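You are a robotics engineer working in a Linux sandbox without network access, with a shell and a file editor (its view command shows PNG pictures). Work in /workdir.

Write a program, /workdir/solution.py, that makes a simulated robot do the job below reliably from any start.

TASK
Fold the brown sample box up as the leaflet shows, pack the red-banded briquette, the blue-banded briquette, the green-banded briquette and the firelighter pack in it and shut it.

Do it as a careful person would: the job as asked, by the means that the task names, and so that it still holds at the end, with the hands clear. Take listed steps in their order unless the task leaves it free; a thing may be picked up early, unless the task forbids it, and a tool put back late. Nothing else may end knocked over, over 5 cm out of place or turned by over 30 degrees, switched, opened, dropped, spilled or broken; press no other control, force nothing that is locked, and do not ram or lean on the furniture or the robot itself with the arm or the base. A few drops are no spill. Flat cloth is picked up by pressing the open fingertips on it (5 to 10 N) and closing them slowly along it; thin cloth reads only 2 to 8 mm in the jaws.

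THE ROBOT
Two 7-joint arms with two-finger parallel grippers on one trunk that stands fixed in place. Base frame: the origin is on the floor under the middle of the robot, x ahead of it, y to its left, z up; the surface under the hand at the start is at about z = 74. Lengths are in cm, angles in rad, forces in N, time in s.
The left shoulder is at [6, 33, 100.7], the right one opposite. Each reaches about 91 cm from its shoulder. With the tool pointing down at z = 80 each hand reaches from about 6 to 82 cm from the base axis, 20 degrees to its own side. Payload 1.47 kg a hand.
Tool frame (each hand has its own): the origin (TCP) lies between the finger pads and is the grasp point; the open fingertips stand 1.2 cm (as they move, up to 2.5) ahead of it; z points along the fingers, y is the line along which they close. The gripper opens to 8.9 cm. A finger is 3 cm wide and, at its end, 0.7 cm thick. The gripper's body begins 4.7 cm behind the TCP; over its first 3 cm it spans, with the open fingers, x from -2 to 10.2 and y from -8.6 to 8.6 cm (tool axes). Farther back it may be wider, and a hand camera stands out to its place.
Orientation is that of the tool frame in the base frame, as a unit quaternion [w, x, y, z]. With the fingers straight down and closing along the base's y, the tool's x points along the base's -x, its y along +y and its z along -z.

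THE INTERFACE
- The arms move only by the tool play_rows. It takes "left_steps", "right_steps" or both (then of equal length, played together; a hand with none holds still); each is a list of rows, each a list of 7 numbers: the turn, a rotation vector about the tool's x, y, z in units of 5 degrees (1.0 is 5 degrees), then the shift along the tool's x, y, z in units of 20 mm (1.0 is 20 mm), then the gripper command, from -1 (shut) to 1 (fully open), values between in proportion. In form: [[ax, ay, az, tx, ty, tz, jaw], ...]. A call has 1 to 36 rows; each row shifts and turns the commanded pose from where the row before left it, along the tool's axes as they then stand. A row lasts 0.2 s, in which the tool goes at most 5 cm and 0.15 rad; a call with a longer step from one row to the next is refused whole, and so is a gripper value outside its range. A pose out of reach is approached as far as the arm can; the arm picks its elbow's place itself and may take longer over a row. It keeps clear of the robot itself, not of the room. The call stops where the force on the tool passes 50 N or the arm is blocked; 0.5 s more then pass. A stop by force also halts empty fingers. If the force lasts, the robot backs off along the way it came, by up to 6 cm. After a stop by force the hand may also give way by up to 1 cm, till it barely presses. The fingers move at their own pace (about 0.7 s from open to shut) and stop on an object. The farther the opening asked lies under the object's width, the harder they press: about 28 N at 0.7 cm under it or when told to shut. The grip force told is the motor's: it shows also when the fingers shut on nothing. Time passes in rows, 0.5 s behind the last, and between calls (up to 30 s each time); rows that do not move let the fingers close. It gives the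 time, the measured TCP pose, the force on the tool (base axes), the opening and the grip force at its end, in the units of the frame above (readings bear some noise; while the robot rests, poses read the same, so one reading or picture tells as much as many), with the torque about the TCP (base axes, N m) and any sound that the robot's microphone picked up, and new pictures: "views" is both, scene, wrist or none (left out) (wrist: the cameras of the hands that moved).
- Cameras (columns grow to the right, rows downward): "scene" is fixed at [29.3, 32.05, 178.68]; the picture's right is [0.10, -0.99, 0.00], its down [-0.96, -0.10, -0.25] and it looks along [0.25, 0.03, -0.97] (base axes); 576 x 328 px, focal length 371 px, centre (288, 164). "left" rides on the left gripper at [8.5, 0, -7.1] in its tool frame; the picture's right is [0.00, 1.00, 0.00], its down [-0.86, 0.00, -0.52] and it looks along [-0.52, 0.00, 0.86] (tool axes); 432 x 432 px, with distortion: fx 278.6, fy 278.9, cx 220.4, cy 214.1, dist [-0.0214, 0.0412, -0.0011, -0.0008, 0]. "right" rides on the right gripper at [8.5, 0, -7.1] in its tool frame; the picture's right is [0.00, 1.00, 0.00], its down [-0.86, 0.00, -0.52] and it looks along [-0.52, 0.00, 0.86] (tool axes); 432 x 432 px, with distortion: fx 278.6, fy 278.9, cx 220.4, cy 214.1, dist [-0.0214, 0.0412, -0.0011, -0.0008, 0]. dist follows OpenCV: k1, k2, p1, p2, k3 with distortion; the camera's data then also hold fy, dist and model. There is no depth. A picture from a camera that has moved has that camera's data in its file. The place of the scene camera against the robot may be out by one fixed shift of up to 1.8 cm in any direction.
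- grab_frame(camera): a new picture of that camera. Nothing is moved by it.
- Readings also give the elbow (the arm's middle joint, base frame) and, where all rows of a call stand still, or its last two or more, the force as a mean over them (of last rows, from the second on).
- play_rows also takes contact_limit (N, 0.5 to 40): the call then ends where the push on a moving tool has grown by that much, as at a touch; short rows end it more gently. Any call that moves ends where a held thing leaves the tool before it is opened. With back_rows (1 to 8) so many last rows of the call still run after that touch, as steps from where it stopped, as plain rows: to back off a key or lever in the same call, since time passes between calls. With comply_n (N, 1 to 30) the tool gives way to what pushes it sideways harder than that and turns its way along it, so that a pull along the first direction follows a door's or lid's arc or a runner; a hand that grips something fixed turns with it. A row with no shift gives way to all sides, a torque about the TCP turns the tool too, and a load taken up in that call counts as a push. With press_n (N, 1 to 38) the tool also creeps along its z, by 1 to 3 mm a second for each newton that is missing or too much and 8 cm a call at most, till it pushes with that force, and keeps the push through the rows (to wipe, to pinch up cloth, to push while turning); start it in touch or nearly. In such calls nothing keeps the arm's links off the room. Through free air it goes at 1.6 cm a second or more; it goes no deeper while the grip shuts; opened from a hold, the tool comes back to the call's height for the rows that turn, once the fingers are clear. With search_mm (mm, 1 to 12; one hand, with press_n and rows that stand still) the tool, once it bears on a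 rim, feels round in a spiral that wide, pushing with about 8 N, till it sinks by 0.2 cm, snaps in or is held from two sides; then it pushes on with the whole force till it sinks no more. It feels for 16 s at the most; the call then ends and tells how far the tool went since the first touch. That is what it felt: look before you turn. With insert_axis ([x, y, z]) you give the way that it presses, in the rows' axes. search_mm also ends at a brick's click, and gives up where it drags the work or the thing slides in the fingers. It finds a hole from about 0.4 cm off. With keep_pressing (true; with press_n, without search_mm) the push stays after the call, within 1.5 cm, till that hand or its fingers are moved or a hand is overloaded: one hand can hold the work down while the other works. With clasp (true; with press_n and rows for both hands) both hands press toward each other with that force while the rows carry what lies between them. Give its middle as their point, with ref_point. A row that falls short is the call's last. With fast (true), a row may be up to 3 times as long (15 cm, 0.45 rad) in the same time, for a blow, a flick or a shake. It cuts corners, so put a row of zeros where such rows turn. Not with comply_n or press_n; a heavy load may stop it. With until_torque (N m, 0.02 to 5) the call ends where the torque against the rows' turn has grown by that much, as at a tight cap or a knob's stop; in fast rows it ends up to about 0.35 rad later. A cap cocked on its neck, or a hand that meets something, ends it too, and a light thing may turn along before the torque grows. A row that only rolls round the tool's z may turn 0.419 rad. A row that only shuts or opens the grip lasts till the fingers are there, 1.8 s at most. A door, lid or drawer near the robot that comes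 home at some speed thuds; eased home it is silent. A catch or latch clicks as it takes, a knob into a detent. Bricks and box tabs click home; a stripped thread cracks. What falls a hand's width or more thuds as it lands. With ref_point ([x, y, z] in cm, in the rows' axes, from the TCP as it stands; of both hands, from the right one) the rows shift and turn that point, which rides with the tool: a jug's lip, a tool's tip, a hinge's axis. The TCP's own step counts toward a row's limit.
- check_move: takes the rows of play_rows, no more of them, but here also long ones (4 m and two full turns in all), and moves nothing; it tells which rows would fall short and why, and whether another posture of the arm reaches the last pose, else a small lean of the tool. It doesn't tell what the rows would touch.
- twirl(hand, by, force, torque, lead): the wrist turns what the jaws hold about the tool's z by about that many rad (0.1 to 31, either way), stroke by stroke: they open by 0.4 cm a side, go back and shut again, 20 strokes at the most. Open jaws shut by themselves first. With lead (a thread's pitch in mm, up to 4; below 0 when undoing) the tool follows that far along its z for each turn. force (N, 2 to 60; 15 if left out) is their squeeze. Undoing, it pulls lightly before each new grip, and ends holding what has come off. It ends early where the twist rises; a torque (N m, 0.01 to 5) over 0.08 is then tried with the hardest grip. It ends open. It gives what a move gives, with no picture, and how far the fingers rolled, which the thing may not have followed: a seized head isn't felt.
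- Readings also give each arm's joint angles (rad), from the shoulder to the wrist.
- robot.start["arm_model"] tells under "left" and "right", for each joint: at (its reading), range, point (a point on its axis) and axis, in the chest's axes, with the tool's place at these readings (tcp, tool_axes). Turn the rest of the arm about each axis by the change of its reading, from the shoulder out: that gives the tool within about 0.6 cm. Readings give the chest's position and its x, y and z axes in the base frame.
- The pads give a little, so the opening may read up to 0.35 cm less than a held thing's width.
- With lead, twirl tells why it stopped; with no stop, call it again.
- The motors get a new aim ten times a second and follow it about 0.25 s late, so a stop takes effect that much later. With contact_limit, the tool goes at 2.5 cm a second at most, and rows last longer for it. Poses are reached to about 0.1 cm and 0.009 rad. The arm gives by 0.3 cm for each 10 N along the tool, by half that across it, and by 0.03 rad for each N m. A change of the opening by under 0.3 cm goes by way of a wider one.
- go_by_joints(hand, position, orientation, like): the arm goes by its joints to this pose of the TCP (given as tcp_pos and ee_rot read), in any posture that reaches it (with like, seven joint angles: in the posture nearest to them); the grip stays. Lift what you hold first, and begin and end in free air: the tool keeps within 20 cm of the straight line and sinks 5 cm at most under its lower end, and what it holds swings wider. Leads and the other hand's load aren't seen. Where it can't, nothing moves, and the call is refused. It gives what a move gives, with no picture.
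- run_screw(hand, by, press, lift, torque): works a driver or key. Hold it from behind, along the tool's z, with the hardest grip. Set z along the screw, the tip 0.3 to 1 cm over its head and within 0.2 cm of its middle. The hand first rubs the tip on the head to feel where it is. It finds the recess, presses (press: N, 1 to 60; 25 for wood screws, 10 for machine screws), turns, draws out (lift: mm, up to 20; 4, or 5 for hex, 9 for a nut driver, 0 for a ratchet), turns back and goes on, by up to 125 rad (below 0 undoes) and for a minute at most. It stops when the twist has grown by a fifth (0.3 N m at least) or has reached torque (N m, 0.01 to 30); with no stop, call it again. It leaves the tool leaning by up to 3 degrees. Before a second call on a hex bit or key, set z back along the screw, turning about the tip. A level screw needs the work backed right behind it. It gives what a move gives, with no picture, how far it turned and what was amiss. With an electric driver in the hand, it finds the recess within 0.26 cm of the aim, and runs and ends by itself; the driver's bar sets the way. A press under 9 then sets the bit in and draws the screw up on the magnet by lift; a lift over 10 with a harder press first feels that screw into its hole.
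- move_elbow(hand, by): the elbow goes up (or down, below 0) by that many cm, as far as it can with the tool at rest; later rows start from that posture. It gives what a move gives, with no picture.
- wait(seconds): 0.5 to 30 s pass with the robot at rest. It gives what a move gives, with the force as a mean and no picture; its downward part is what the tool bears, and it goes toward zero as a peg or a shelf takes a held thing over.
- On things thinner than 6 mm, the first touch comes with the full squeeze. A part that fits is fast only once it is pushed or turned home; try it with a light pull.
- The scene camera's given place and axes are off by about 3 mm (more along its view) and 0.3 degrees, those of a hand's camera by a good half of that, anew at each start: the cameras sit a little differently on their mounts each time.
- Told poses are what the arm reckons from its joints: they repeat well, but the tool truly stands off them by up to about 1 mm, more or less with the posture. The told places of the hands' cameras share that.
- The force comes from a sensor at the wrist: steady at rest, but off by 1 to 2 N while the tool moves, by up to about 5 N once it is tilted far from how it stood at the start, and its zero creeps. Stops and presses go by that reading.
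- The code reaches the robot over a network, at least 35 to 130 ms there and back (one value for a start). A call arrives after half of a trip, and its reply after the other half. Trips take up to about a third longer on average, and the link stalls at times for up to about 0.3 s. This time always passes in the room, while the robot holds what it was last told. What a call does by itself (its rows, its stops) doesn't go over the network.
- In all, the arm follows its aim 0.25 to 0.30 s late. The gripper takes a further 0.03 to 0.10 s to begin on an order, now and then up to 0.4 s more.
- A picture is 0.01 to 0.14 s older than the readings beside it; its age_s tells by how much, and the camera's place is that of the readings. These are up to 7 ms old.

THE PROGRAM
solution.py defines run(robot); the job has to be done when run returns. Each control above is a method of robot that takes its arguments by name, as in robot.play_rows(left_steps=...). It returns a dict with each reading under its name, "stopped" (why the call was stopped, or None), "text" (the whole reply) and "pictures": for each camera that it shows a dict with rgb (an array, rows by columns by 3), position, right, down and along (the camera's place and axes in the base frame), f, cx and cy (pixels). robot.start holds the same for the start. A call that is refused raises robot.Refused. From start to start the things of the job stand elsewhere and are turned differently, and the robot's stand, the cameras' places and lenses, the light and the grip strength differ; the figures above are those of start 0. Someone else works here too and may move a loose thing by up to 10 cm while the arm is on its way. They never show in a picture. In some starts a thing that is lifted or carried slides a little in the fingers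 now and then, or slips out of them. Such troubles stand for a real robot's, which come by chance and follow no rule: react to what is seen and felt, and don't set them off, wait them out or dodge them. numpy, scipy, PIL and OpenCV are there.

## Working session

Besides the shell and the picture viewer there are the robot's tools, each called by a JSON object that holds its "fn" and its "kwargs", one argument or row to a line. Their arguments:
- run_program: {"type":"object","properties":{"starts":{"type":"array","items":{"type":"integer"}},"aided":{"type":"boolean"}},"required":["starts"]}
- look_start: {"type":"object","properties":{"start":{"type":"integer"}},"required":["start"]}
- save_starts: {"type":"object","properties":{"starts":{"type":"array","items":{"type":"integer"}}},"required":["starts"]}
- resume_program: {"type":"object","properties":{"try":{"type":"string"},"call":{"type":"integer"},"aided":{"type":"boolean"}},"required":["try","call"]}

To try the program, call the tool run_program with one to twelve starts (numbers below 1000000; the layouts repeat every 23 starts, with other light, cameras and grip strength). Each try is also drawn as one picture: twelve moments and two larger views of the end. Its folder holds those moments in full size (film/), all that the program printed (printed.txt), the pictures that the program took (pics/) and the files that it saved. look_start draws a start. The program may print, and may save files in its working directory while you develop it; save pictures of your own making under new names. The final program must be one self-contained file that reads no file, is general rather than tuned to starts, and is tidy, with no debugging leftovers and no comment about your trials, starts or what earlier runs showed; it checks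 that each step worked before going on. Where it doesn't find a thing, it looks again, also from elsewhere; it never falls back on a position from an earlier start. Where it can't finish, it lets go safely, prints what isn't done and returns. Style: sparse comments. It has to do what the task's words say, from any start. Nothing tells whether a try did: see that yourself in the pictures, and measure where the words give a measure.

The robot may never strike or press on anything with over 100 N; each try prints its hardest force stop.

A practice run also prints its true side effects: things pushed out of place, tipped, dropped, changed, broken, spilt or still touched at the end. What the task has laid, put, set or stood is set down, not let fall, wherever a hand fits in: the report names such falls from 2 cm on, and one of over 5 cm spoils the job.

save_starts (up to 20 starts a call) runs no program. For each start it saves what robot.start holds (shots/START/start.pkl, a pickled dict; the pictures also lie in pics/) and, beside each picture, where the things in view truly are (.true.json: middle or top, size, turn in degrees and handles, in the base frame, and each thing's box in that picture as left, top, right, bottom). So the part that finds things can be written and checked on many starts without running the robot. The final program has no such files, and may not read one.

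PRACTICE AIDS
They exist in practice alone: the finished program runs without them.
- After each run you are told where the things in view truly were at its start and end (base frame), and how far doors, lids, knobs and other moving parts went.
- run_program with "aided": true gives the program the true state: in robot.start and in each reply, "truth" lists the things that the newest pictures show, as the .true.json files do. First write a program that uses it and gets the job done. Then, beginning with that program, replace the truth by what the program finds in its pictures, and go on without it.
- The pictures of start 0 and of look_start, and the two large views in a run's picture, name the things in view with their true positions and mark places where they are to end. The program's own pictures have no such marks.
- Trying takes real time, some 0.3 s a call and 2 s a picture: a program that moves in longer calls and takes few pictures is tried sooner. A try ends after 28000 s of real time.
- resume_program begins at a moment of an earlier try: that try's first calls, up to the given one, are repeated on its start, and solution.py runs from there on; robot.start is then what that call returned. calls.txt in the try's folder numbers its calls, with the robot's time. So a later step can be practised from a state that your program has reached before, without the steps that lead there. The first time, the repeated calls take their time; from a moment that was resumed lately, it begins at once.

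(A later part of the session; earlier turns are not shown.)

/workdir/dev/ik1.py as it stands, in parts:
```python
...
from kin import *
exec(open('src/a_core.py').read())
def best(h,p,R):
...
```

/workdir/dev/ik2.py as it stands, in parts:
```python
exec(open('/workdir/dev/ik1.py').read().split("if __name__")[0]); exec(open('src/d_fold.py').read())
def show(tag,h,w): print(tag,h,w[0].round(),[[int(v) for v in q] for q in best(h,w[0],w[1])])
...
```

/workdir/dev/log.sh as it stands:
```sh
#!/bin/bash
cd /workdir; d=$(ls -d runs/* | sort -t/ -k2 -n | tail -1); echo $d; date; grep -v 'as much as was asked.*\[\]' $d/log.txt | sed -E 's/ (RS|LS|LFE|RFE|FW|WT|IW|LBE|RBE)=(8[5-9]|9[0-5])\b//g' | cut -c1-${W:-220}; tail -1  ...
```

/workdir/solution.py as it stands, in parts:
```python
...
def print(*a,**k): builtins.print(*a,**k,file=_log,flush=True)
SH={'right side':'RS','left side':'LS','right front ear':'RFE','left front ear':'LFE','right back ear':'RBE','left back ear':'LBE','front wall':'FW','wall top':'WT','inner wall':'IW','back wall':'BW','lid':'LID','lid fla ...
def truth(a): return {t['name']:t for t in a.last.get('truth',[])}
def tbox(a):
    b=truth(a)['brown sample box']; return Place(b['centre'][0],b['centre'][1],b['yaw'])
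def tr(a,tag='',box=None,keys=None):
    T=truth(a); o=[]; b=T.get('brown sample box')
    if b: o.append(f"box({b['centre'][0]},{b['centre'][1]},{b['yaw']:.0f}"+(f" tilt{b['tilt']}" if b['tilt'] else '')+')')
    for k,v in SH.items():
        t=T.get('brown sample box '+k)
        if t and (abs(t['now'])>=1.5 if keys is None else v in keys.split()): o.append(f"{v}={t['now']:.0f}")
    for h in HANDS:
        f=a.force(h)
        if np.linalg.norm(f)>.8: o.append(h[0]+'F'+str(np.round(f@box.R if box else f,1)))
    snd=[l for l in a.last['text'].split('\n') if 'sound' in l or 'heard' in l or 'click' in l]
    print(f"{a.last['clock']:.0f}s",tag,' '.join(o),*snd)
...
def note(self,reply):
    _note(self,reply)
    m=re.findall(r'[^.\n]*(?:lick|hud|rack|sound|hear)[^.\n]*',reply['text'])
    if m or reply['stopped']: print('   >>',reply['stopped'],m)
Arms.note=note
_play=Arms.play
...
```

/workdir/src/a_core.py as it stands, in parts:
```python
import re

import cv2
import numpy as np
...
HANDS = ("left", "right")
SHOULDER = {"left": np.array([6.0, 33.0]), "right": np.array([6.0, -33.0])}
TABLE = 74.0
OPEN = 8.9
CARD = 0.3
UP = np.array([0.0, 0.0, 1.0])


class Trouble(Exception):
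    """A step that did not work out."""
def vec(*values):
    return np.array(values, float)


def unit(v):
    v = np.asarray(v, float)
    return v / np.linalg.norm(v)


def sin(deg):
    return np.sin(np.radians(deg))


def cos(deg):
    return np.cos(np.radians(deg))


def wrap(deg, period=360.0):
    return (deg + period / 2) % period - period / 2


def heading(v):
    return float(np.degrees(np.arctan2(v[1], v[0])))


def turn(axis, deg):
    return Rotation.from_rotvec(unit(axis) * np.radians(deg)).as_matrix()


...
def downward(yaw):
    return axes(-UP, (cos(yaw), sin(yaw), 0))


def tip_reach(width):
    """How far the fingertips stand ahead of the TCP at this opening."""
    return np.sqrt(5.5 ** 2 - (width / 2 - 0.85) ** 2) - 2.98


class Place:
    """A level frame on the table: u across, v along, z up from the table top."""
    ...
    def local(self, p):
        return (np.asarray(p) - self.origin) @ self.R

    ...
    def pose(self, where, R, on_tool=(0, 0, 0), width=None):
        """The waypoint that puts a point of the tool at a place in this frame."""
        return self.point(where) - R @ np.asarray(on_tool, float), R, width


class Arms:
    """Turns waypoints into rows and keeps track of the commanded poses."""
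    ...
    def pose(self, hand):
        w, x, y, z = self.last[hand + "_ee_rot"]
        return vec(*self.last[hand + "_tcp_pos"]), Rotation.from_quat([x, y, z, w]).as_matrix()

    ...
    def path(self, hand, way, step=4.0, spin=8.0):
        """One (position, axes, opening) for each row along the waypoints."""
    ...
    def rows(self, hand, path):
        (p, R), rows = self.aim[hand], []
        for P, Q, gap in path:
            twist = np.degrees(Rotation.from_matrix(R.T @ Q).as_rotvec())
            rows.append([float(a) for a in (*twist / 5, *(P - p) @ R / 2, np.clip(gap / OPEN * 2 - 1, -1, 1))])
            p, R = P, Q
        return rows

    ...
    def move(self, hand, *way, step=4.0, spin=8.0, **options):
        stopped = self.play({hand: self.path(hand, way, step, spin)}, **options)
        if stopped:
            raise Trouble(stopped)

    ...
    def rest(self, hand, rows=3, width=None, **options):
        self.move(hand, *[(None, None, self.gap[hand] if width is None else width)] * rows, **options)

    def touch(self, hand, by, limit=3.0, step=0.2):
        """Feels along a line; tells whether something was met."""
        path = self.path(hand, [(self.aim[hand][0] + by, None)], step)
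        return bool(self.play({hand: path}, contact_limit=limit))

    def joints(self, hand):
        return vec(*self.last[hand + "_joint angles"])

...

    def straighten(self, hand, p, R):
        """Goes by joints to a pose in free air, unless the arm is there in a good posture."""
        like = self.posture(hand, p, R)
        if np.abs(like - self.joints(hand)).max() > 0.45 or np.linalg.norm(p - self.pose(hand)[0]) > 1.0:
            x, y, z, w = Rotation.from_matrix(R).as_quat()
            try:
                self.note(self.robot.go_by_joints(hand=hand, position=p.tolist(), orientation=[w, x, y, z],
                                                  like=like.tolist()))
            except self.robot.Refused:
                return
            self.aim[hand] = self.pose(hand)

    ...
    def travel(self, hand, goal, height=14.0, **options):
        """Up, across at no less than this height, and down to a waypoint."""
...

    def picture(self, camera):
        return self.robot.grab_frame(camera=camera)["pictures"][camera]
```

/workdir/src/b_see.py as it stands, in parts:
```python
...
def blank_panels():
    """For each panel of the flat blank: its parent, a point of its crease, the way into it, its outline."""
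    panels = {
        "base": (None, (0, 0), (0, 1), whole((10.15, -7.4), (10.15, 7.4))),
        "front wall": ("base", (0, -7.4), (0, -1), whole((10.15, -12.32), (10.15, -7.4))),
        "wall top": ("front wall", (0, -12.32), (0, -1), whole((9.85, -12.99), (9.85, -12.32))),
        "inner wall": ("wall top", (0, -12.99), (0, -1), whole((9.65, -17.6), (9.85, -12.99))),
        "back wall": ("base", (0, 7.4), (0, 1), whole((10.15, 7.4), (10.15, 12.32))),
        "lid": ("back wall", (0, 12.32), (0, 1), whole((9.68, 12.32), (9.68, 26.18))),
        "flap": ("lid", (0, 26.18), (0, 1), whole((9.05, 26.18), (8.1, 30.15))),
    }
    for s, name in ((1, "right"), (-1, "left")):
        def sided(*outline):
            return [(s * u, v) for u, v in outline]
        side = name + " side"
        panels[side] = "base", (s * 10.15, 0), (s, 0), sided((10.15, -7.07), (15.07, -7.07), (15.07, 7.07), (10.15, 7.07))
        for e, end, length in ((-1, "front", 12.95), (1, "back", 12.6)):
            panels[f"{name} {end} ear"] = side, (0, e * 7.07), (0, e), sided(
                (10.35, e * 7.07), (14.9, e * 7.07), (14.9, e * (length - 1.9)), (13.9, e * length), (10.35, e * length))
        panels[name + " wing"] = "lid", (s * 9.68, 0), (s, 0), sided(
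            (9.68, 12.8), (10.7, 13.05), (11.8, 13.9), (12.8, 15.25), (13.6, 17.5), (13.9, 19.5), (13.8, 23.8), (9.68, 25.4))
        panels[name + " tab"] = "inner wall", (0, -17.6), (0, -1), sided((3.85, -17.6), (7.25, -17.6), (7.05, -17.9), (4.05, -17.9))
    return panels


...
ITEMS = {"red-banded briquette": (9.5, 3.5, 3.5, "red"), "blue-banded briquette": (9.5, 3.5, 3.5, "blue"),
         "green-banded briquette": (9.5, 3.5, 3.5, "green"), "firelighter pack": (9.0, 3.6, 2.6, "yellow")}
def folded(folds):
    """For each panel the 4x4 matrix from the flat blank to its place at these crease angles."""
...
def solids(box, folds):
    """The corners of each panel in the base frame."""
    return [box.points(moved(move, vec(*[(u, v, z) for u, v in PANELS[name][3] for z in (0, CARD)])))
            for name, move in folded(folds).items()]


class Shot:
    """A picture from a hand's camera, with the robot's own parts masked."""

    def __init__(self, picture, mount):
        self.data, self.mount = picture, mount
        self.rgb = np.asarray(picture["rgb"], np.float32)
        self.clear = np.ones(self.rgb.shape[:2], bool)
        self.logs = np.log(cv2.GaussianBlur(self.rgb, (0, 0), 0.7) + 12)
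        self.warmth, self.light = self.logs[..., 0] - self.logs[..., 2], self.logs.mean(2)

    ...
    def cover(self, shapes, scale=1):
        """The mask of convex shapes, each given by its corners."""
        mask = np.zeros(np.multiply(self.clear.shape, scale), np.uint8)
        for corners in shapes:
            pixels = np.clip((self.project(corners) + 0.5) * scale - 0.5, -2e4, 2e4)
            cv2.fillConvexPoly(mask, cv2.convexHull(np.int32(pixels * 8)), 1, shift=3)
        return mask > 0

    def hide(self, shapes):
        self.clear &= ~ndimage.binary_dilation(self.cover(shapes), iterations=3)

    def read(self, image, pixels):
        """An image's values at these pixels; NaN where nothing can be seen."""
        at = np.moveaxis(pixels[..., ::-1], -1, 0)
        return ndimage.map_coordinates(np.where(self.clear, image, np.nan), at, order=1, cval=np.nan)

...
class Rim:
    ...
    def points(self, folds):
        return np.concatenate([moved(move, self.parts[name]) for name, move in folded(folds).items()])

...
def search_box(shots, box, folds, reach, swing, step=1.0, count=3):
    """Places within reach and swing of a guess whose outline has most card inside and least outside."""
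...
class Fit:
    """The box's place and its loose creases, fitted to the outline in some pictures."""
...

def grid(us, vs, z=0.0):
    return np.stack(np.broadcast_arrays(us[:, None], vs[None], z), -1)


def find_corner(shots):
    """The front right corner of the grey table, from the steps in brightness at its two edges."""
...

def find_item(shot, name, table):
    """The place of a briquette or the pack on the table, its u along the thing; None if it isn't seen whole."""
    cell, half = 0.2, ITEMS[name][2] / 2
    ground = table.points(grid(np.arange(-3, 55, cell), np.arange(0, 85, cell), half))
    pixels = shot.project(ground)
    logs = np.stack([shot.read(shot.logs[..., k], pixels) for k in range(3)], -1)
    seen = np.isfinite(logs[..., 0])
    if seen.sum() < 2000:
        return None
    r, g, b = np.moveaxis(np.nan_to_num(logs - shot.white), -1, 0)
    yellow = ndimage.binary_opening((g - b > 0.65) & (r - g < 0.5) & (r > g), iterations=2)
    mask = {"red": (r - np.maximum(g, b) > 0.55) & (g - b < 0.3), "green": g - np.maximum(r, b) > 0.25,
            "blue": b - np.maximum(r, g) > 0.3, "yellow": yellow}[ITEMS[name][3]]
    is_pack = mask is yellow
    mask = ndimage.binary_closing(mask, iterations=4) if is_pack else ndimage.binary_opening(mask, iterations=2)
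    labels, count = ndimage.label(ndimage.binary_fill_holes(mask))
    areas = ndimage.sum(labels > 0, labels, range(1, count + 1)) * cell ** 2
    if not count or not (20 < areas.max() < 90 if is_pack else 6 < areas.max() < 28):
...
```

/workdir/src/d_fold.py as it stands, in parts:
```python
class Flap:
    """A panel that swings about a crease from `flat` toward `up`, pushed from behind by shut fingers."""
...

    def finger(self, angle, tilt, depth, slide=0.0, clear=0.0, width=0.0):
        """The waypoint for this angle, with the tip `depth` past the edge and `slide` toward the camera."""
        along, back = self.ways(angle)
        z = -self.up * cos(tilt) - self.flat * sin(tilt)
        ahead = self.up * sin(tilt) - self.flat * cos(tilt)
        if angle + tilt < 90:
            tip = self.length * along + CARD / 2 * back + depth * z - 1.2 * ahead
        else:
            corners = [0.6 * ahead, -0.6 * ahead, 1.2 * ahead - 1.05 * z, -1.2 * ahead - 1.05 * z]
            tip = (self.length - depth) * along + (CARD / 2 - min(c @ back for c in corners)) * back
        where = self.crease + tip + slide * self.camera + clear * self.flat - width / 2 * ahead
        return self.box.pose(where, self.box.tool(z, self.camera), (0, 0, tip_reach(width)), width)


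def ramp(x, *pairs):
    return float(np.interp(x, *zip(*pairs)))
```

View /workdir/tmp/m.png

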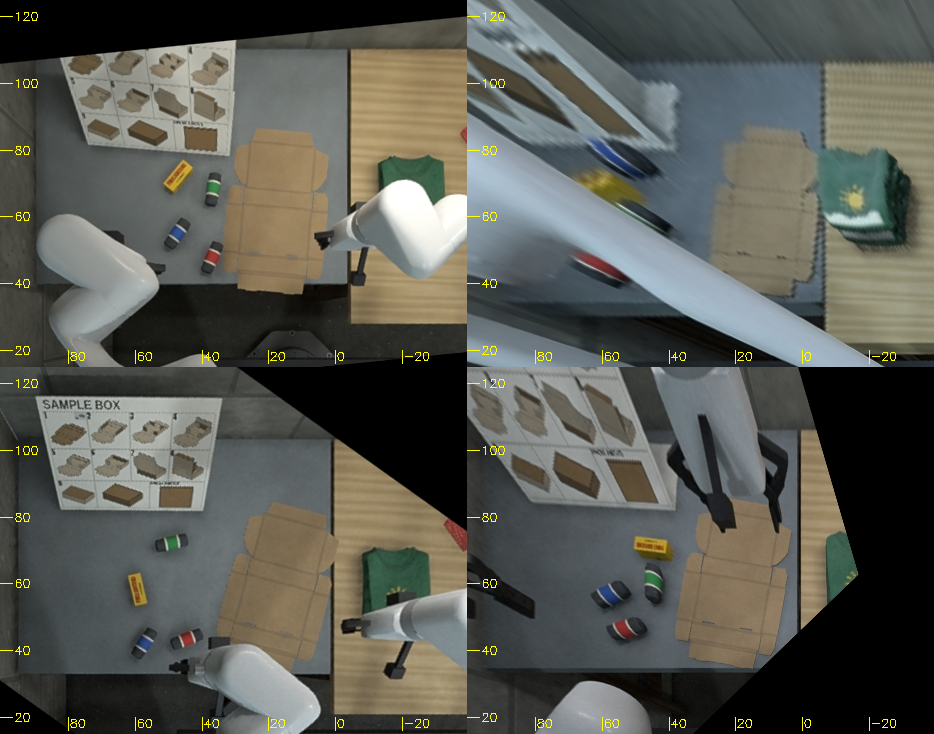

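```bash
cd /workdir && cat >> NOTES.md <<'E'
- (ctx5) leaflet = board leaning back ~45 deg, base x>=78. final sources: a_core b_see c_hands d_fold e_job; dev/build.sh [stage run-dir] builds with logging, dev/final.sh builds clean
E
python3 - <<'E'
s=open('src/b_see.py').read()
s=s.replace('''class Shot:
''','''def block(xs, ys, zs):
    return vec(*[(x, y, z) for x in xs for y in ys for z in zs])


def footprint(place):
    return place.points(block((-4.75, 4.75), (-1.8, 1.8), (0,)))


def gripper(width, whole_hand):
    """Convex shapes round the fingers and their body, in the tool frame; for a whole hand, camera and wrist too."""
    half, tip = width / 2, tip_reach(width)
    shapes = [block((-2.1, 3.2), (-5.2, 5.2), (-4.7, -7))]
    for s in (-1, 1):
        pad = block((-1.6, 1.6), (s * half, s * (half + 1.3)), (tip, tip - 4.3))
        knuckle = block((-1.9, 1.9), (s * half / 2, s * (half + 5.1)), (tip - 6.1, -7))
        shapes += [pad, np.vstack([pad[1::2], knuckle])]
    if whole_hand:
        shapes += [block((-5.5, 11), (-5.2, 5.2), (-5.5, -12)), block((-5.5, 5.5), (-5.5, 5.5), (-12, -30))]
    return shapes


def clearance(shapes):
    """A function that tells how far a convex shape on the table stays from all of these."""
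    def raster(outlines):
        mask = np.zeros((500, 700), np.uint8)
        for corners in outlines:
            cv2.fillConvexPoly(mask, cv2.convexHull(np.int32((corners[:, 1::-1] + (35, 0)) * 40)), 1, shift=3)
        return mask > 0

    distance = ndimage.distance_transform_edt(~raster(shapes)) / 5 if shapes else np.full((500, 700), 99.0)
    return lambda shape: distance[raster([shape])].min(initial=99.0)


class Shot:
''')
s=s.replace('''        mask = np.zeros(np.multiply(self.clear.shape, scale), np.uint8)
        for corners in shapes:
            pixels =''','''        mask = np.zeros(np.multiply(self.clear.shape, scale), np.uint8)
        for corners in shapes:
            if np.max((corners - self.data["position"]) @ self.data["along"]) < 1:
                continue
            pixels =''')
s=s.replace('''def grid(us, vs''','''def gauge(shot, box, folds, name):
    """The angle of a crease that covers most card and least else; of equally good ones, the nearest to that expected."""
    angles = np.arange(-40 if "ear" in name else 0, 111, 5)
    covers = np.array([shot.cover(solids(box, {**folds, name: angle})) & shot.clear for angle in angles])
    if covers.all(0).sum() < 500:
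        return folds[name]
    cardlike = np.clip((shot.warmth - np.median(shot.warmth[covers.all(0)]) + 0.3) * 10, -1, 1)
    scores = vec(*[cardlike[cover].sum() for cover in covers])
    good = angles[scores >= scores.max() - 0.08 * np.ptp(scores) - 20]
    return float(good[np.argmin(np.abs(good - folds[name]))])


def grid(us, vs''')
s=s.replace('def find_item(shot, name, table):','def find_item(shot, name, table, white):').replace('logs - shot.white','logs - white')
open('src/b_see.py','w').write(s)
s=open('src/a_core.py').read()
s=s.replace('''    def touch(self, hand, by''','''    def ease(self, hand, *way, limit=5.0, **options):
        """Moves slowly where nothing should be in the way."""
        self.move(hand, *way, step=0.5, contact_limit=limit, **options)

    def touch(self, hand, by''')
s=s.replace('''    def picture(self, camera):
        return self.robot.grab_frame(camera=camera)["pictures"][camera]''','''    def picture(self, camera):
        self.note(self.robot.wait(seconds=0.5))
        return self.robot.grab_frame(camera=camera)["pictures"][camera]''')
s=s.replace('''def turn(axis, deg):''','''def ramp(x, *pairs):
    return float(np.interp(x, *zip(*pairs)))


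def turn(axis, deg):''')
open('src/a_core.py','w').write(s)
s=open('src/d_fold.py').read()
s=s[:s.index('\n\ndef ramp')]
s=s.replace("clear=0.0, width=0.0):","clear=0.0):").replace(" - width / 2 * ahead","").replace("(0, 0, tip_reach(width)), width)","TIP, 0)")
open('src/d_fold.py','w').write(s)
s=open('src/a_core.py').read()
s=s.replace('''UP = np.array([0.0, 0.0, 1.0])
''','''UP = np.array([0.0, 0.0, 1.0])
TIP = np.array([0.0, 0.0, 2.45])
''')
open('src/a_core.py','w').write(s)
E
cat > src/c_hands.py <<'E'


class Sight:
    """Keeps track of the table, the box, its creases and the things to pack."""

    def __init__(self, robot):
        self.arms, self.mounts = Arms(robot), dict(zip(HANDS, np.zeros((2, 6))))
        self.table = self.box = self.white = None
        self.folds, self.fast, self.items = {}, set(), {}

    def shot(self, hand):
        shot = Shot(self.arms.picture(hand), self.mounts[hand])
        for h in HANDS:
            p, R = self.arms.pose(h)
            shot.hide([p + corners @ R.T for corners in gripper(np.clip(self.arms.width(h), 0, OPEN), h != hand)])
        return shot

    def view(self, hand, point, yaw=0.0, width=None):
        """A picture from above a point, or from as near to it as the arm reaches well."""
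        out = point[:2] - SHOULDER[hand]
        point = vec(*SHOULDER[hand] + unit(out) * np.clip(np.linalg.norm(out), 28, 66), point[2])
        self.arms.travel(hand, (point, downward(yaw), width), min(18, point[2] - TABLE))
        return self.shot(hand)

    def hide_wood(self, shot):
        """Masks the table beside the grey one, which may have the colour of card."""
        shot.hide([self.table.points(block((x, x + 10), (-16, 0.3), (0,))) for x in range(-20, 60, 10)])

    def survey(self):
        """Finds the table's corner and the blank."""
        shots = [self.shot(hand) for hand in HANDS]
        for x, y in ((42, 0), (54, 10), (34, -10), (None, None)):
            self.table = find_corner(shots)
            guesses = search_box(shots, Place(50, 18, -90), {}, 24, 180, 2, 4)
            fit = max((Fit(shots, box, {}, reaches=(20, 12, 7, 4)) for box in guesses), key=lambda fit: fit.hits)
            if self.table and fit.sure:
                self.box, self.corner_shots = fit.box, shots
                return self.note_items(shots[0])
            if x is not None:
                shots = [self.view("left", vec(x, y + 42, 106)), self.view("right", vec(x, y, 106))]
        raise Trouble("the table or the blank was not found")

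    def calibrate(self):
        """Finds how the cameras sit on their mounts, from the flat blank seen in three directions."""
        shots = []
        for hand in HANDS:
            point = self.box.point(0, 4, 24)
            bearing = heading(point[:2] - SHOULDER[hand])
            shots += [self.view(hand, point, bearing + yaw, OPEN) for yaw in (115, 0, -115)[::1 if hand == "left" else -1]]
            self.park(hand)
        for shot in shots:
            self.hide_wood(shot)
        fit = Fit(shots, self.box, self.folds, mounts=list(self.mounts.values()))
        if not fit.sure or fit.share < 0.7:
            for mount in self.mounts.values():
                mount[:] = 0
            raise Trouble("the pictures of the blank disagree")
        self.box, self.table = fit.box, find_corner(self.corner_shots) or self.table

    def fit(self, shot, creases=()):
        """Brings the box's place and folds up to date from a picture; tells whether that was possible."""
        def near(box, **options):
            folds = dict(self.folds)
            for name in creases:
                folds[name] = gauge(shot, box, folds, name)
            return Fit([shot], box, folds, [name for name in folds if name not in self.fast], **options)

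        self.hide_wood(shot)
        fit = near(self.box)
        if not fit.sure:
            guesses = search_box([shot], self.box, self.folds, 14, 45)
            fit = max((near(box, reaches=(20, 12, 7, 4)) for box in guesses), key=lambda fit: fit.hits)
        if fit.sure:
            self.box, self.folds = fit.box, fit.folds
        return fit.sure

    def look(self, hand, u, v, creases=(), yaw=0.0, height=23.0, width=None):
        """Finds the box from above a place on it, or else from higher up."""
        aside = 1 if hand == "left" else -1
        for shift in ((0, 0, 0), (-6, 2 * aside, 7), (7, 5 * aside, 9)):
            shot = self.view(hand, self.box.point(u, v, height) + shift, yaw, width)
            if self.fit(shot, creases):
                return shot
        raise Trouble("the box was not found")

    def check(self, hand, u, v, name, expected, least, **options):
        """Makes sure that a crease has stayed folded."""
        self.folds[name] = expected
        self.look(hand, u, v, [name], **options)
        if self.folds[name] < least:
            raise Trouble(f"the {name} stands at {self.folds[name]:.0f} degrees")

    def note_items(self, shot):
        """Notes the things that a picture of the left hand shows, and returns their names."""
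        if self.white is None:
            bare = self.table.points(grid(np.arange(2, 35), np.arange(35, 75)))
            self.white = vec(*[np.nanmedian(shot.at(shot.logs[..., k], bare)) for k in range(3)])
        seen = {name: place for name in ITEMS if (place := find_item(shot, name, self.table, self.white))}
        self.items.update(seen)
        return set(seen)

    def find(self, name):
        """Looks for a thing from one place after the other."""
        spots = [self.items[name].origin] if name in self.items else []
        spots += [self.box.origin] + [self.table.point(x, y, 0) for x, y in ((10, 48), (30, 50), (14, 70), (30, 22), (8, 5))]
        for spot in spots:
            if name in self.note_items(self.view("left", spot + 27 * UP, width=OPEN)):
                return
        raise Trouble(f"the {name} was not found")


class Hands(Sight):
    """Holds and moves the box and the things to pack."""

    def __init__(self, robot):
        super().__init__(robot)
        self.holding, self.carried = dict.fromkeys(HANDS), None

    def release(self, hand):
        hold, self.holding[hand] = self.holding[hand], None
        if hold in ("side", "front wall"):
            self.arms.shift(hand, 0.4 * UP)
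            self.arms.rest(hand, 2, width=3.5)
        if hold:
            self.arms.shift(hand, 8 * UP)

    def park(self, hand):
        self.release(hand)
        self.arms.travel(hand, (self.table.point(6, 54 if hand == "left" else -12, 22), downward(0)), 16)

    def withdraw(self):
        """Takes both hands back along their fingers and out of the way."""
        for hand in sorted(HANDS, key=lambda hand: bool(self.holding[hand])):
            p, R = self.arms.aim[hand] = self.arms.pose(hand)
            if not self.holding[hand] and p[2] < TABLE + 16:
                gripping = self.arms.width(hand) > self.arms.gap[hand] + 0.2 and not (hand == "left" and self.carried)
                self.arms.rest(hand, 2, width=self.arms.width(hand) + 1.5 if gripping else None)
                self.arms.play({hand: self.arms.path(hand, [(p - 7 * R[:, 2], R)], 1.5)})
            self.park(hand)

    def bear_down(self, hand, hold, force, depth=1.6, width=None):
        if not self.arms.touch(hand, -depth * UP):
            raise Trouble("the box was not felt")
        self.holding[hand] = hold
        self.arms.rest(hand, 7, width=width, press_n=force, keep_pressing=True)

    def press(self, hand, where, R, force, width=0.0):
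        """Holds the box down with the fingertips."""
        def at(lift):
            return self.box.pose(where + lift * UP, R, (0, 0, tip_reach(width)), width)

        self.release(hand)
        self.arms.travel(hand, at(max(6.5 - where[2], 2)), 10)
        self.arms.ease(hand, at(0.9))
        self.bear_down(hand, "press", force)

    def pinch(self, hand, wall, where, camera, width, lean=(0, 0, 0)):
        """Takes an upright wall between the fingers, their tips pressing on the table or the base."""
        def at(offset, z, w):
            return self.box.pose(vec(*where, z) + offset, self.box.tool(-UP, camera), (0, 0, tip_reach(w)), w)

        self.release(hand)
        self.arms.travel(hand, at(lean, 6.5, width), 10)
        self.arms.ease(hand, at(lean, 1.0, width))
        self.arms.move(hand, *[at(0, 0.9, 1.2 if wall == "side" else 1.6)] * 2, step=1.5)
        self.bear_down(hand, wall, 12, 1.2, width=0)
        if abs(self.arms.width(hand) - (0.2 if wall == "side" else 0.95)) > 0.35:
            raise Trouble(f"the {wall} is not between the fingers")

    def carry(self, hand, goal, twist, pitch=0.0, **options):
        """Takes the pinched box to a place, tipped about its front edge if the lid has to clear something."""
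        box, edge, (p, R) = self.box, vec(0, -7.55, 0), self.arms.pose(hand)
        self.arms.aim[hand] = p, R

        def at(t, tip):
            place, tilt = Place(*(box.origin + (goal.origin - box.origin) * t)[:2], box.yaw + twist * t), turn((1, 0, 0), tip)
            return place.point(edge + tilt @ (box.local(p) - edge) + min(0.5, tip / 10) * UP), place.R @ tilt @ box.R.T @ R

        shares = np.linspace(0, 1, int(abs(twist) / 6) + 2)
        self.box = goal
        self.arms.move(hand, at(0, pitch / 2), *[at(t, pitch) for t in shares], at(1, pitch / 2), at(1, 0), step=2, **options)
        self.arms.rest(hand, 6, press_n=12, keep_pressing=True)

    def drag(self, goal):
        """Draws the blank along under the pressed fingertips; it slips, so the hand goes farther."""
        twist = 1.2 * wrap(goal.yaw - self.box.yaw)
        way = goal.point(MIDDLE) - self.box.point(MIDDLE)
        stroke = way * (1.2, 1.6, 0)
        where = self.box.local(self.box.point(MIDDLE) - (stroke - way) / 2) + CARD * UP
        self.press("left", where, downward(90 - twist / 2), 8, OPEN)
        p, R = self.arms.pose("left")
        self.arms.move("left", (p + stroke, turn(UP, twist) @ R), step=1.2, spin=3, press_n=8, keep_pressing=True)
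        self.release("left")
        self.box = goal

    def pick(self, name):
        """Takes a thing by its middle, after a close look."""
        def yaw():
            bearing = heading(self.items[name].origin[:2] - SHOULDER["left"])
            return bearing + wrap(self.items[name].yaw - bearing, 180)

        for _ in range(4):
            if name not in self.items:
                self.find(name)
            before = self.items[name]
            if name not in self.note_items(self.view("left", before.point(0, 0, 14), yaw(), OPEN)):
                self.find(name)
            elif np.linalg.norm(self.items[name].origin - before.origin) < 2.5:
                break
        else:
            raise Trouble(f"the {name} does not lie still")
        place, R = self.items[name], downward(yaw())
        room = clearance([footprint(other) for other in self.items.values() if other is not place])
        width = next((w for w in (6.5, 5.8, 5.2, 4.8) if all(
            room(place.points(block((-1.5, 1.5), (s * w / 2, s * (w / 2 + 1.2)), (0,)))) > 0.4 for s in (-1, 1))), 4.4)

        def at(lift, w):
            return place.point(0, 0, GRIP + lift + tip_reach(w)), R, w

        self.arms.travel("left", at(5, width), 10)
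        self.arms.ease("left", at(0.3, width), limit=4)
        self.arms.move("left", at(0, 4.2), *[(None, None, 2.5)] * 3)
        if abs(self.arms.width("left") - ITEMS[name][1]) > 0.35:
            raise Trouble(f"the {name} is not between the fingers")
        self.carried = name

    def still_carried(self):
        if self.carried and self.arms.width("left") < 3.0:
            self.carried = None
        return bool(self.carried)

    def put(self, place, floor, sweep=()):
        """Sets the carried thing down; low over the floor, it first goes along the sweep, across its length."""
        R = downward(place.yaw)

        def at(v, lift):
            return place.point(0, v, floor + GRIP + lift + tip_reach(3.5)), R

        entry = sweep[0] if sweep else 0
        self.arms.travel("left", at(entry, 6.2), 10, carrying=True)
        if not self.still_carried():
            raise Trouble("the thing has slipped out")
        self.arms.ease("left", at(entry, 1.4), limit=4, carrying=True)
        self.arms.ease("left", *[at(v, 1.4) for v in sweep[1:]], at(0, 1.4), carrying=True)
        if not self.arms.touch("left", -2 * UP, 4, 0.3):
            raise Trouble("nothing was felt under the thing")
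        self.arms.rest("left", 3, width=self.arms.width("left") + 0.7)
        self.items[self.carried], self.carried = place, None
        self.arms.shift("left", 7 * UP, step=1.5)
E
cat > src/e_job.py <<'E'


class Job(Hands):
    """The steps of the leaflet. Panels are lifted from beneath, where they stand out over the table's edge."""

    def station(self, name):
        edge = self.table.origin[0]
        x, y, yaw = {"sides": (3.9, 18.5, -90), "front": (np.clip(48 - edge, 9, 13.5), 18.5, -90),
                     "wings": (21.2, 18.5, 90), "pack": (max(49.5 - edge, 9), 17.5, 90)}[name]
        return Place(*self.table.point(x, y, 0)[:2], self.table.yaw + yaw)

    def is_at(self, name, along, across=1.5, twist=2.5):
        goal = self.station(name)
        u, v, _ = goal.local(self.box.origin)
        return abs(v) < along and abs(u) < across and abs(wrap(self.box.yaw - goal.yaw)) < twist

    def route(self):
        """Places of the blank on its way to the table's edge, four for each drag."""
        goal = self.station("sides")
        twist, start, end = wrap(goal.yaw - self.box.yaw), self.box.point(MIDDLE), goal.point(MIDDLE)
        count = int(np.ceil(max(abs(twist) / 45, np.linalg.norm(end - start) / 13)))
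        knots = np.linspace((*start[:2], self.box.yaw), (*end[:2], self.box.yaw + twist), count + 1)
        if abs(twist) > 45:
            knots[1:-1, :2] = self.table.point(11, 24, 0)[:2]
        fine = np.concatenate([np.linspace(a, b, 5)[1:] for a, b in zip(knots, knots[1:])])
        return [Place(*(knot[:2] - (turn(UP, knot[2]) @ MIDDLE)[:2]), knot[2]) for knot in fine]

    def make_room(self, route):
        """Sets aside the things that the blank would run into; tells whether there were any."""
        swept = [shape for place in route[2:] for shape in solids(place, {})]
        room = clearance(swept)
        names = [name for name, place in self.items.items() if room(footprint(place)) < 0.3]
        for name in names:
            free = clearance(swept + [footprint(place) for other, place in self.items.items() if other != name])
            spots = [Place(*self.table.point(x, y, 0)[:2], 0) for x in range(8, 30, 4) for y in range(42, 74, 2)]
            spots = [spot for spot in spots if free(footprint(spot)) > 3]
            if not spots:
                raise Trouble("there is no room to turn the blank")
            if not self.still_carried():
                self.pick(name)
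            self.put(min(spots, key=lambda spot: np.linalg.norm(spot.origin - self.items[name].origin)), 0)
        return bool(names)

    def lay_out(self, along=0.35, twist=1.3):
        """Brings the blank to the table's edge, its front overhanging."""
        for _ in range(14):
            if self.is_at("sides", along, 1.2, twist):
                return
            self.park("right")
            self.note_items(self.look("left", -3, 6, yaw=90, height=26, width=OPEN))
            if not self.is_at("sides", along, 1.2, twist) and not self.make_room(route := self.route()):
                self.drag(route[3])
                self.note_items(self.look("left", -3, 6, yaw=90, height=26))
        raise Trouble("the blank does not follow the fingers")

    def enter(self, hand, goal):
        """Goes in along the fingers, beside the edge of a panel."""
        p, R, width = goal
        self.arms.travel(hand, (p - 4.5 * R[:, 2], R, width), 10)
        self.arms.ease(hand, goal)

    def fold_side(self, s):
        worker, holder = sided(s)
        self.lay_out(0.7, 2.0)
        self.park(worker)
        self.press(holder, vec(-4.5 * s, 2, CARD), self.box.tool(-UP, (-s, 0, 0)), 15, OPEN)
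        self.look(worker, 16 * s, 2, width=0)
        if not self.is_at("sides", 0.9, 2, 2.5):
            raise Trouble("the blank has moved")
        side = Flap(self.box, (10.15 * s, -7, CARD / 2), (s, 0, 0), 4.92, (0, 1, 0))

        def at(t, clear=0.0):
            return side.finger(t, ramp(t, (70, 30), (140, 15)), ramp(t, (60, 2.3), (100, 1.2)), ramp(t, (60, 0), (110, 7)), clear)

        self.enter(worker, at(0, 0.7))
        self.arms.move(worker, *[at(t, -0.2 * (t < 60)) for t in (*range(0, 31, 5), *range(37, 136, 7), *range(140, 181, 5))], step=0.9)
        self.arms.rest(worker, 4)
        self.folds.update({f"{SIDE[s]} side": 85, f"{SIDE[s]} front ear": -37, f"{SIDE[s]} back ear": -37})
        self.arms.move(worker, at(150), at(130), at(110), (at(100)[0] + self.box.way(2.5 * s, 0, 3), None), step=1.5)
        self.check(worker, 14 * s, 2, f"{SIDE[s]} side", 85, 72)

    def hold_side(self, s):
        """Pinches a side and slides the box in from the table's edge, where both hands reach round it."""
        holder, worker = sided(s)
        if self.holding[holder] != "side":
            self.park(worker)
            self.release(holder)
            self.look(holder, 6 * s, 2)
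            self.pinch(holder, "side", (10.15 * s, 3.5), (0, 1, 0), 5.5, (1.25 * s, 0, 0))
        if not self.is_at("front", 1.2):
            goal = self.station("front")
            self.carry(holder, goal, wrap(goal.yaw - self.box.yaw), press_n=3)

    def fold_ear(self, s, end):
        worker, name = sided(s)[0], f"{SIDE[s]} {'back' if end > 0 else 'front'} ear"
        self.hold_side(-s)
        self.look(worker, 14 * s, 2, width=0)
        box, side = self.box, np.clip(self.folds[f"{SIDE[s]} side"], 75, 85)
        crease, flat, inward = vec(s * cos(side), 0, sin(side)), vec(0, end, 0), vec(-s * sin(side), 0, cos(side))

        def at(t, lift=0.0):
            along, back = flat * cos(t) + inward * sin(t), flat * sin(t) - inward * cos(t)
            behind = 1.5 * abs(sin(t)) + 1.1 * abs(cos(t)) + CARD / 2
            where = (10.15 * s, 7.07 * end, CARD / 2) + 3.8 * along + behind * back + (lift + ramp(t, (0, 2.6), (60, 1.2))) * crease
            return box.pose(where, box.tool(-crease, (0, 1, 0)), TIP, 0)

        start = np.clip(self.folds[name] - 8, -50, -20)
        self.arms.travel(worker, at(start, 4), 10)
        self.arms.ease(worker, at(start))
        self.arms.move(worker, *[at(t) for t in (*range(-20, 150, 10), 150, 150, 150)], step=1)
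        self.arms.rest(worker, 2)
        self.folds[name] = 77
        self.arms.move(worker, at(125), at(100), at(85), at(75, 5.5), step=1.5)
        self.check(worker, 14 * s, 2, name, 77, 55)

    def roll_front_wall(self):
        """Raises the front wall, rolls its top over the ears and clamps the inner wall against it."""
        self.hold_side(-1)
        self.look("right", 12, -2, width=0)
        arms, box, camera = self.arms, self.box, (-1, 0, 0)
        wall, held = Flap(box, (0, -7.4, CARD / 2), (0, -1, 0), 10.2, camera), arms.pose("left")[0]

        def lift(t, clear):
            return wall.finger(t, ramp(t, (60, 30), (90, 10)), 2.3, ramp(t, (60, 2), (85, -5)), clear)

        def roll(t):
            top = min(0.8 * t, 88)
            inner = Flap(box, (0, -7.4 + 0.67 * sin(top), 5.07 + 0.67 * cos(top)), UP, 4.6, camera, (0, 1, 0))
            return inner.finger(t, ramp(t, (0, 80), (60, 90)), 1.2, -5)

        def tool(tilt):
            return box.tool((0, sin(tilt), -cos(tilt)), camera)

        def jaws(t, tilt, width=None, radius=3.3):
            v, z = -6.73 + radius * sin(t) - CARD / 2 * cos(t), 5.07 + radius * cos(t) + CARD / 2 * sin(t)
            width = width or (v + 7.6) / cos(tilt)
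            return box.pose((5, v, z), tool(tilt), (0, width / 2, tip_reach(width)), width)

        def clamp(v, tilt, z, width=0.0):
            return box.pose((5, v, z), tool(tilt), TIP, width)

        self.enter("right", lift(0, 0.8))
        arms.move("right", *[lift(t, -0.25 * (t < 60)) for t in range(0, 96, 5)], step=1)
        self.folds.update({"front wall": 55, "wall top": 45})
        arms.move("right", *[roll(t) for t in (*range(15, 90, 8), *range(90, 121, 5), 120, 120, 110, 100, 90)], step=0.4)
        box = self.box = Place(*(box.origin + arms.pose("left")[0] - held)[:2], box.yaw)
        arms.move("right", *[jaws(90, 0, width) for width in np.arange(0.5, 5.6, 0.5)])
        arms.move("right", jaws(90, 15, 5.5), jaws(90, 25, 5.5), jaws(95, 25),
                  *[jaws(t, ramp(t, (110, 25), (155, 0)), None, ramp(t, (100, 3.5), (150, 4.3))) for t in range(100, 157, 7)],
                  step=0.4, spin=4)
        arms.move("right", *[clamp(-6.6, -8, 0.25, 2.2)] * 2, step=0.3, spin=3)
        for v, tilt, z in [(-7.5, -8, 0.45), *[(-7.4, tilt, 0.85) for tilt in (-3, 2, 7, 12)]] * 3:
            arms.move("right", *[clamp(v, tilt, z)] * 3, step=0.3, spin=3)
            if arms.width("right") < 1.1:
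                break
        else:
            raise Trouble("the inner wall did not go home")
        arms.rest("right", 2, width=3)
        arms.shift("right", -7 * arms.aim["right"][1][:, 2])
        walls = ("front wall", "wall top", "inner wall", "left side", "right side", "left front ear", "right front ear")
        self.folds.update(dict.fromkeys(walls, 90))
        self.fast.update(walls)

    def press_wall_top(self, u, force):
        self.press("right", vec(u, -7.1, 5.3), self.box.tool(-UP, (1, 0, 0)), force)

    def lock_tabs(self):
        self.hold_side(-1)
        self.look("right", 12, 0)
        for u, force in ((5.3, 18), (5.3, 28), (9, 28)):
            self.press_wall_top(u, force)
            if self.arms.heard.count("click") >= 2:
                return
        raise Trouble("the tabs did not click home")

    def set_back_ear(self, s):
        """Squeezes a back ear against its side, so that it stays square and the back wall passes it."""
        worker, name = sided(s)[0], f"{SIDE[s]} back ear"
        if s > 0:
            self.release("right")
            self.hold_side(-1)
        elif not self.holding["right"]:
            self.look("right", 12, 0)
            self.press_wall_top(5.3, 16)
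        self.release(worker)
        self.look(worker, 14 * s, 2)

        def at(v, z, width, out=0.4):
            return self.box.pose((s * (10.3 + out - width / 2), v, z), self.box.tool(-UP, (0, 1, 0)), (0, 0, tip_reach(width)), width)

        self.arms.travel(worker, at(10.8, 6.5, 3.5), 10)
        self.arms.ease(worker, at(10.8, 2.4, 3.5))
        self.arms.move(worker, at(3, 2.4, 3.5), *[at(3, 2.4, width, 0.05) for width in (3, 2.5, 2, *[1.5] * 6)], step=1.2)
        self.arms.move(worker, *[at(3, 2.4, width) for width in (2.5, 3.5, 4.5, 4.5)], at(3, 7, 4.5), step=1.5)
        self.check(worker, 14 * s, 2, name, 91, 80)
        self.fast.add(name)

    def bring(self, name):
        """Carries the box by its front wall, the lid lifted and swinging round to the right."""
        goal = self.station(name)
        for _ in range(4):
            self.park("right")
            if self.holding["left"] != "front wall":
                self.look("left", 0, 2)
                self.pinch("left", "front wall", (0, -7.07), (-1, 0, 0), 4)
            if not self.is_at(name, 0.3, 0.5, 1.0):
                self.carry("left", goal, wrap(goal.yaw - self.box.yaw + 90) - 90, 12, carrying=True)
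            self.look("right", -16, 6, width=0)
            if self.is_at(name, 0.7):
                return
        raise Trouble("the box does not follow the hand")

    def hook(self, t, edge, radius, depth, clear=0.0):
        """The waypoint for the right fingertip under the edge of the lid, with the back wall at this angle."""
        tilt = ramp(t, (30, 48), (60, 60))
        R = self.box.tool((sin(tilt), 0, -cos(tilt)), (0, -1, 0))
        corner = TIP + (1.5, 1.2 * np.sign(R[2, 1]), -depth)
        return self.box.pose((-edge - clear, 7.4 + radius * cos(t), radius * sin(t)), R, corner, 0)

    def raise_back_wall(self, name):
        """Tips the box so that a finger gets under the lid, and swings the back wall up."""
        self.bring(name)
        arms, box, edge = self.arms, self.box, 9.85 if "left wing" in self.folds else 13.5
        (p, R), front = arms.pose("left"), box.point(0, -7.55, 0)

        def tipped(angle):
            tilt = turn(box.way(1, 0, 0), angle)
            return front + tilt @ (p - front) + min(0.5, angle / 10) * UP, tilt @ R

        def at(t, clear=0.0):
            return self.hook(t, edge, 9.2, ramp(t, (30, 3.2), (60, 2.5)), clear)

        arms.travel("right", at(30, 4), 16)
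        arms.move("left", tipped(6), tipped(12), step=1, carrying=True)
        arms.ease("right", at(30))
        arms.move("left", tipped(6), tipped(0), step=1, spin=3)
        arms.rest("left", 7, press_n=14, keep_pressing=True)
        self.folds["back wall"] = 33
        arms.move("right", *[at(t) for t in (*range(35, 96, 5), 96, 96, 96, 89, 82, 75)], at(70, 1.5), at(70, 4.5), step=2)
        self.check("right", -16, 8, "back wall", 33, 15)

    def hold_lid(self, hand):
        """Lays the lid down on the table again and holds it there."""
        u, start = -5 if hand == "right" else 4, self.folds["back wall"] + 12
        if self.holding[hand] == "press":
            return

        def at(t):
            where = u, 7.4 + 10 * cos(t) - 0.6 * sin(t), CARD + 10 * sin(t) + 0.6 * cos(t)
            return self.box.pose(where, self.box.tool((ramp(t, (0, 0), (40, -0.07 * u)), 0, -1), (np.sign(u), 0, 0)), TIP, 0)

        self.release(hand)
        self.arms.travel(hand, at(start + 15), 20)
        self.arms.move(hand, *[at(t) for t in np.linspace(start, 0, int(start / 7) + 2)], step=1.5)
        self.holding[hand], self.folds["back wall"] = "press", 0.1
        self.arms.rest(hand, 9, press_n=22, keep_pressing=True)

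    def ready_lid(self, s):
        """One hand holds the lid down and the other, on this side of the box, looks at it."""
        worker, holder = sided(-s)
        if not self.is_at("wings", 0.9, 2.5, 3):
            self.bring("wings")
        if self.holding[holder] != "press":
            if self.holding[worker] == "press":
                self.park(worker)
            self.hold_lid(holder)
        self.release(worker)
        self.look(worker, 16 * s, 14, width=0)
        return worker

    def fold_wing(self, s):
        worker, name = self.ready_lid(s), f"{SIDE[s]} wing"
        wing = Flap(self.box, (9.68 * s, 23.5, CARD / 2), (s, 0, 0), 4.15, (0, -1, 0))

        def at(t, clear=0.0):
            return wing.finger(t, ramp(t, (70, 30), (140, 15)), ramp(t, (60, 2.2), (100, 1.1)), ramp(t, (60, 0), (110, 4.7)), clear)

        self.enter(worker, at(0, 0.7))
        self.arms.move(worker, *[at(t, -0.2 * (t < 60)) for t in (*range(0, 61, 6), *range(67, 136, 8), 142, 150, 158, 165)], step=0.9)
        self.arms.move(worker, *[at(170)] * 6)
        self.folds[name] = 89
        self.arms.move(worker, *[at(t) for t in (150, 130, 110, 90)], (at(80)[0] + self.box.way(2 * s, 0, 3), None), step=1.5)
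        self.check(worker, 14 * s, 16, name, 89, 78)

    def fold_flap(self):
        worker = self.ready_lid(-1)
        flap = Flap(self.box, (-5, 26.18, CARD / 2), (0, 1, 0), 3.97, (1, 0, 0))

        def at(t, clear=0.0):
            return flap.finger(t, ramp(t, (90, 24), (140, 15)), ramp(t, (60, 2.2), (100, 1.1)), 0, clear)

        self.enter(worker, at(0, 0.7))
        self.arms.move(worker, *[at(t, -0.2 * (t < 60)) for t in (*range(0, 61, 6), *range(67, 148, 8), 148, 148, 148)], step=0.9)
        self.folds["flap"] = 69
        self.arms.move(worker, *[at(t) for t in (128, 108, 88, 68)], (at(55)[0] + self.box.way(0, 1, 4), None), step=1.5)
        self.check(worker, -16, 20, "flap", 69, 50)

    def in_box(self, name):
        if name not in self.items or name == self.carried:
            return False
        u, v, _ = np.abs(self.box.local(self.items[name].origin))
        return u < 9 and v < 5.5

    def pack(self, name):
        """Lays a thing in the widest gap, rolling its neighbours aside to make room for the fingers."""
        self.park("right")
        self.release("left")
        if not self.in_box(name):
            if not self.still_carried():
                self.pick(name)
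            spans = sorted((u.min(), u.max()) for u in (
                self.box.local(footprint(self.items[other]))[:, 0] for other in ITEMS if self.in_box(other)))
            gaps = list(zip([-10] + [high for _, high in spans], [low for low, _ in spans] + [10]))
            count = int(np.argmax([high - low for low, high in gaps]))
            slot = -6.4 + 3.65 * count
            entry = min(max(gaps[count][0] + 3.3, slot), gaps[count][1] - 3.55)
            self.arms.travel("left", (self.box.point(20, 0.2, 10), downward(self.box.yaw - 90)), 10, carrying=True)
            self.put(Place(*self.box.point(slot, 0.2, 0)[:2], self.box.yaw - 90), CARD, (entry - slot, -0.75) if count else ())
        if name not in self.note_items(self.look("left", 0, 6, height=20, width=OPEN)) or not self.in_box(name):
            del self.items[name]
            raise Trouble(f"the {name} is not seen in the box")

    def shut(self):
        """Swings the lid over against the left hand, which then tucks the flap in."""
        self.release("left")
        self.look("left", 0, 6, height=20, width=OPEN)
        arms, box = self.arms, self.box
        corners = vec(*[(x, s * y, z) for x in (-1.5, 1.5) for s in (-1, 1) for y, z in ((0.6, 0), (1.2, -1.05))])

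        def stop(clear):
            return box.pose((-2, -7.6 - clear, 4), box.tool((0, sin(20), -cos(20)), (0, -1, 0)), (-1.5, 0, 1.2), OPEN)

        def tuck(v):
            return box.pose((-0.5, v, 5.55), box.tool(-UP, (0, -1, 0)), (-1.5, 0, 1.2), OPEN)

        def back(t, clear=0.0):
            return self.hook(t, 9.85, ramp(t, (30, 9.2), (70, 12.9)), ramp(t, (30, 3.2), (60, 2.8)), clear)

        def lid(t, depth=0.0):
            along, tilt, out = ramp(t, (23, 5.5), (90, 8)), ramp(t, (40, 52), (70, 60)), vec(0, sin(t), cos(t))
            R = box.tool((sin(tilt), 0, -cos(tilt)), (0, -1, 0))
            off = CARD / 2 - depth - np.min(corners @ R.T @ box.way(out))
            return box.pose((-7, 7.4 - along * cos(t), 5.07 + along * sin(t)) + off * out, R, TIP, 0)

        arms.travel("left", stop(1.5), 10)
        arms.move("left", stop(0), step=1)
        arms.travel("right", back(22, 4), 16)
        arms.ease("right", back(22))
        arms.move("right", *[back(t) for t in range(27, 86, 5)], step=2.2)
        self.folds.update({"back wall": 90, "lid": 90, "flap": 90})
        arms.move("right", *[lid(t) for t in (*range(90, 29, -5), 26, 23, 23)], step=0.6)
        arms.move("left", stop(1), tuck(-9.8), step=2)
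        arms.move("left", tuck(-6.1), tuck(-6.1), step=0.3)
        for angles, v in (((20, 17, 15), -6.2), ((13, 11, 9), -6.7), ((6, 3), -7.5)):
            if stopped := arms.play({"right": arms.path("right", [lid(t) for t in angles], 0.3), "left": arms.path("left", [tuck(v)])}):
                raise Trouble(stopped)
        arms.shift("left", box.way(0, -2, 1), step=1)
        arms.move("right", lid(0), *[lid(0, 0.8)] * 4, step=0.2)
        arms.shift("right", 9 * UP, step=1)
        self.park("left")
        self.check("right", -14, 0, "lid", 90, 85, yaw=-90, height=17, width=OPEN)

    def steps(self):
        return [("laying out the blank", self.lay_out), ("measuring the blank", self.calibrate),
                *[(f"the {SIDE[s]} side", partial(self.fold_side, s)) for s in (1, -1)],
                *[(f"the {SIDE[s]} {word} ear", partial(self.fold_ear, s, end))
                  for s in (-1, 1) for end, word in ((1, "back"), (-1, "front"))],
                ("the front wall", self.roll_front_wall), ("the tabs", self.lock_tabs),
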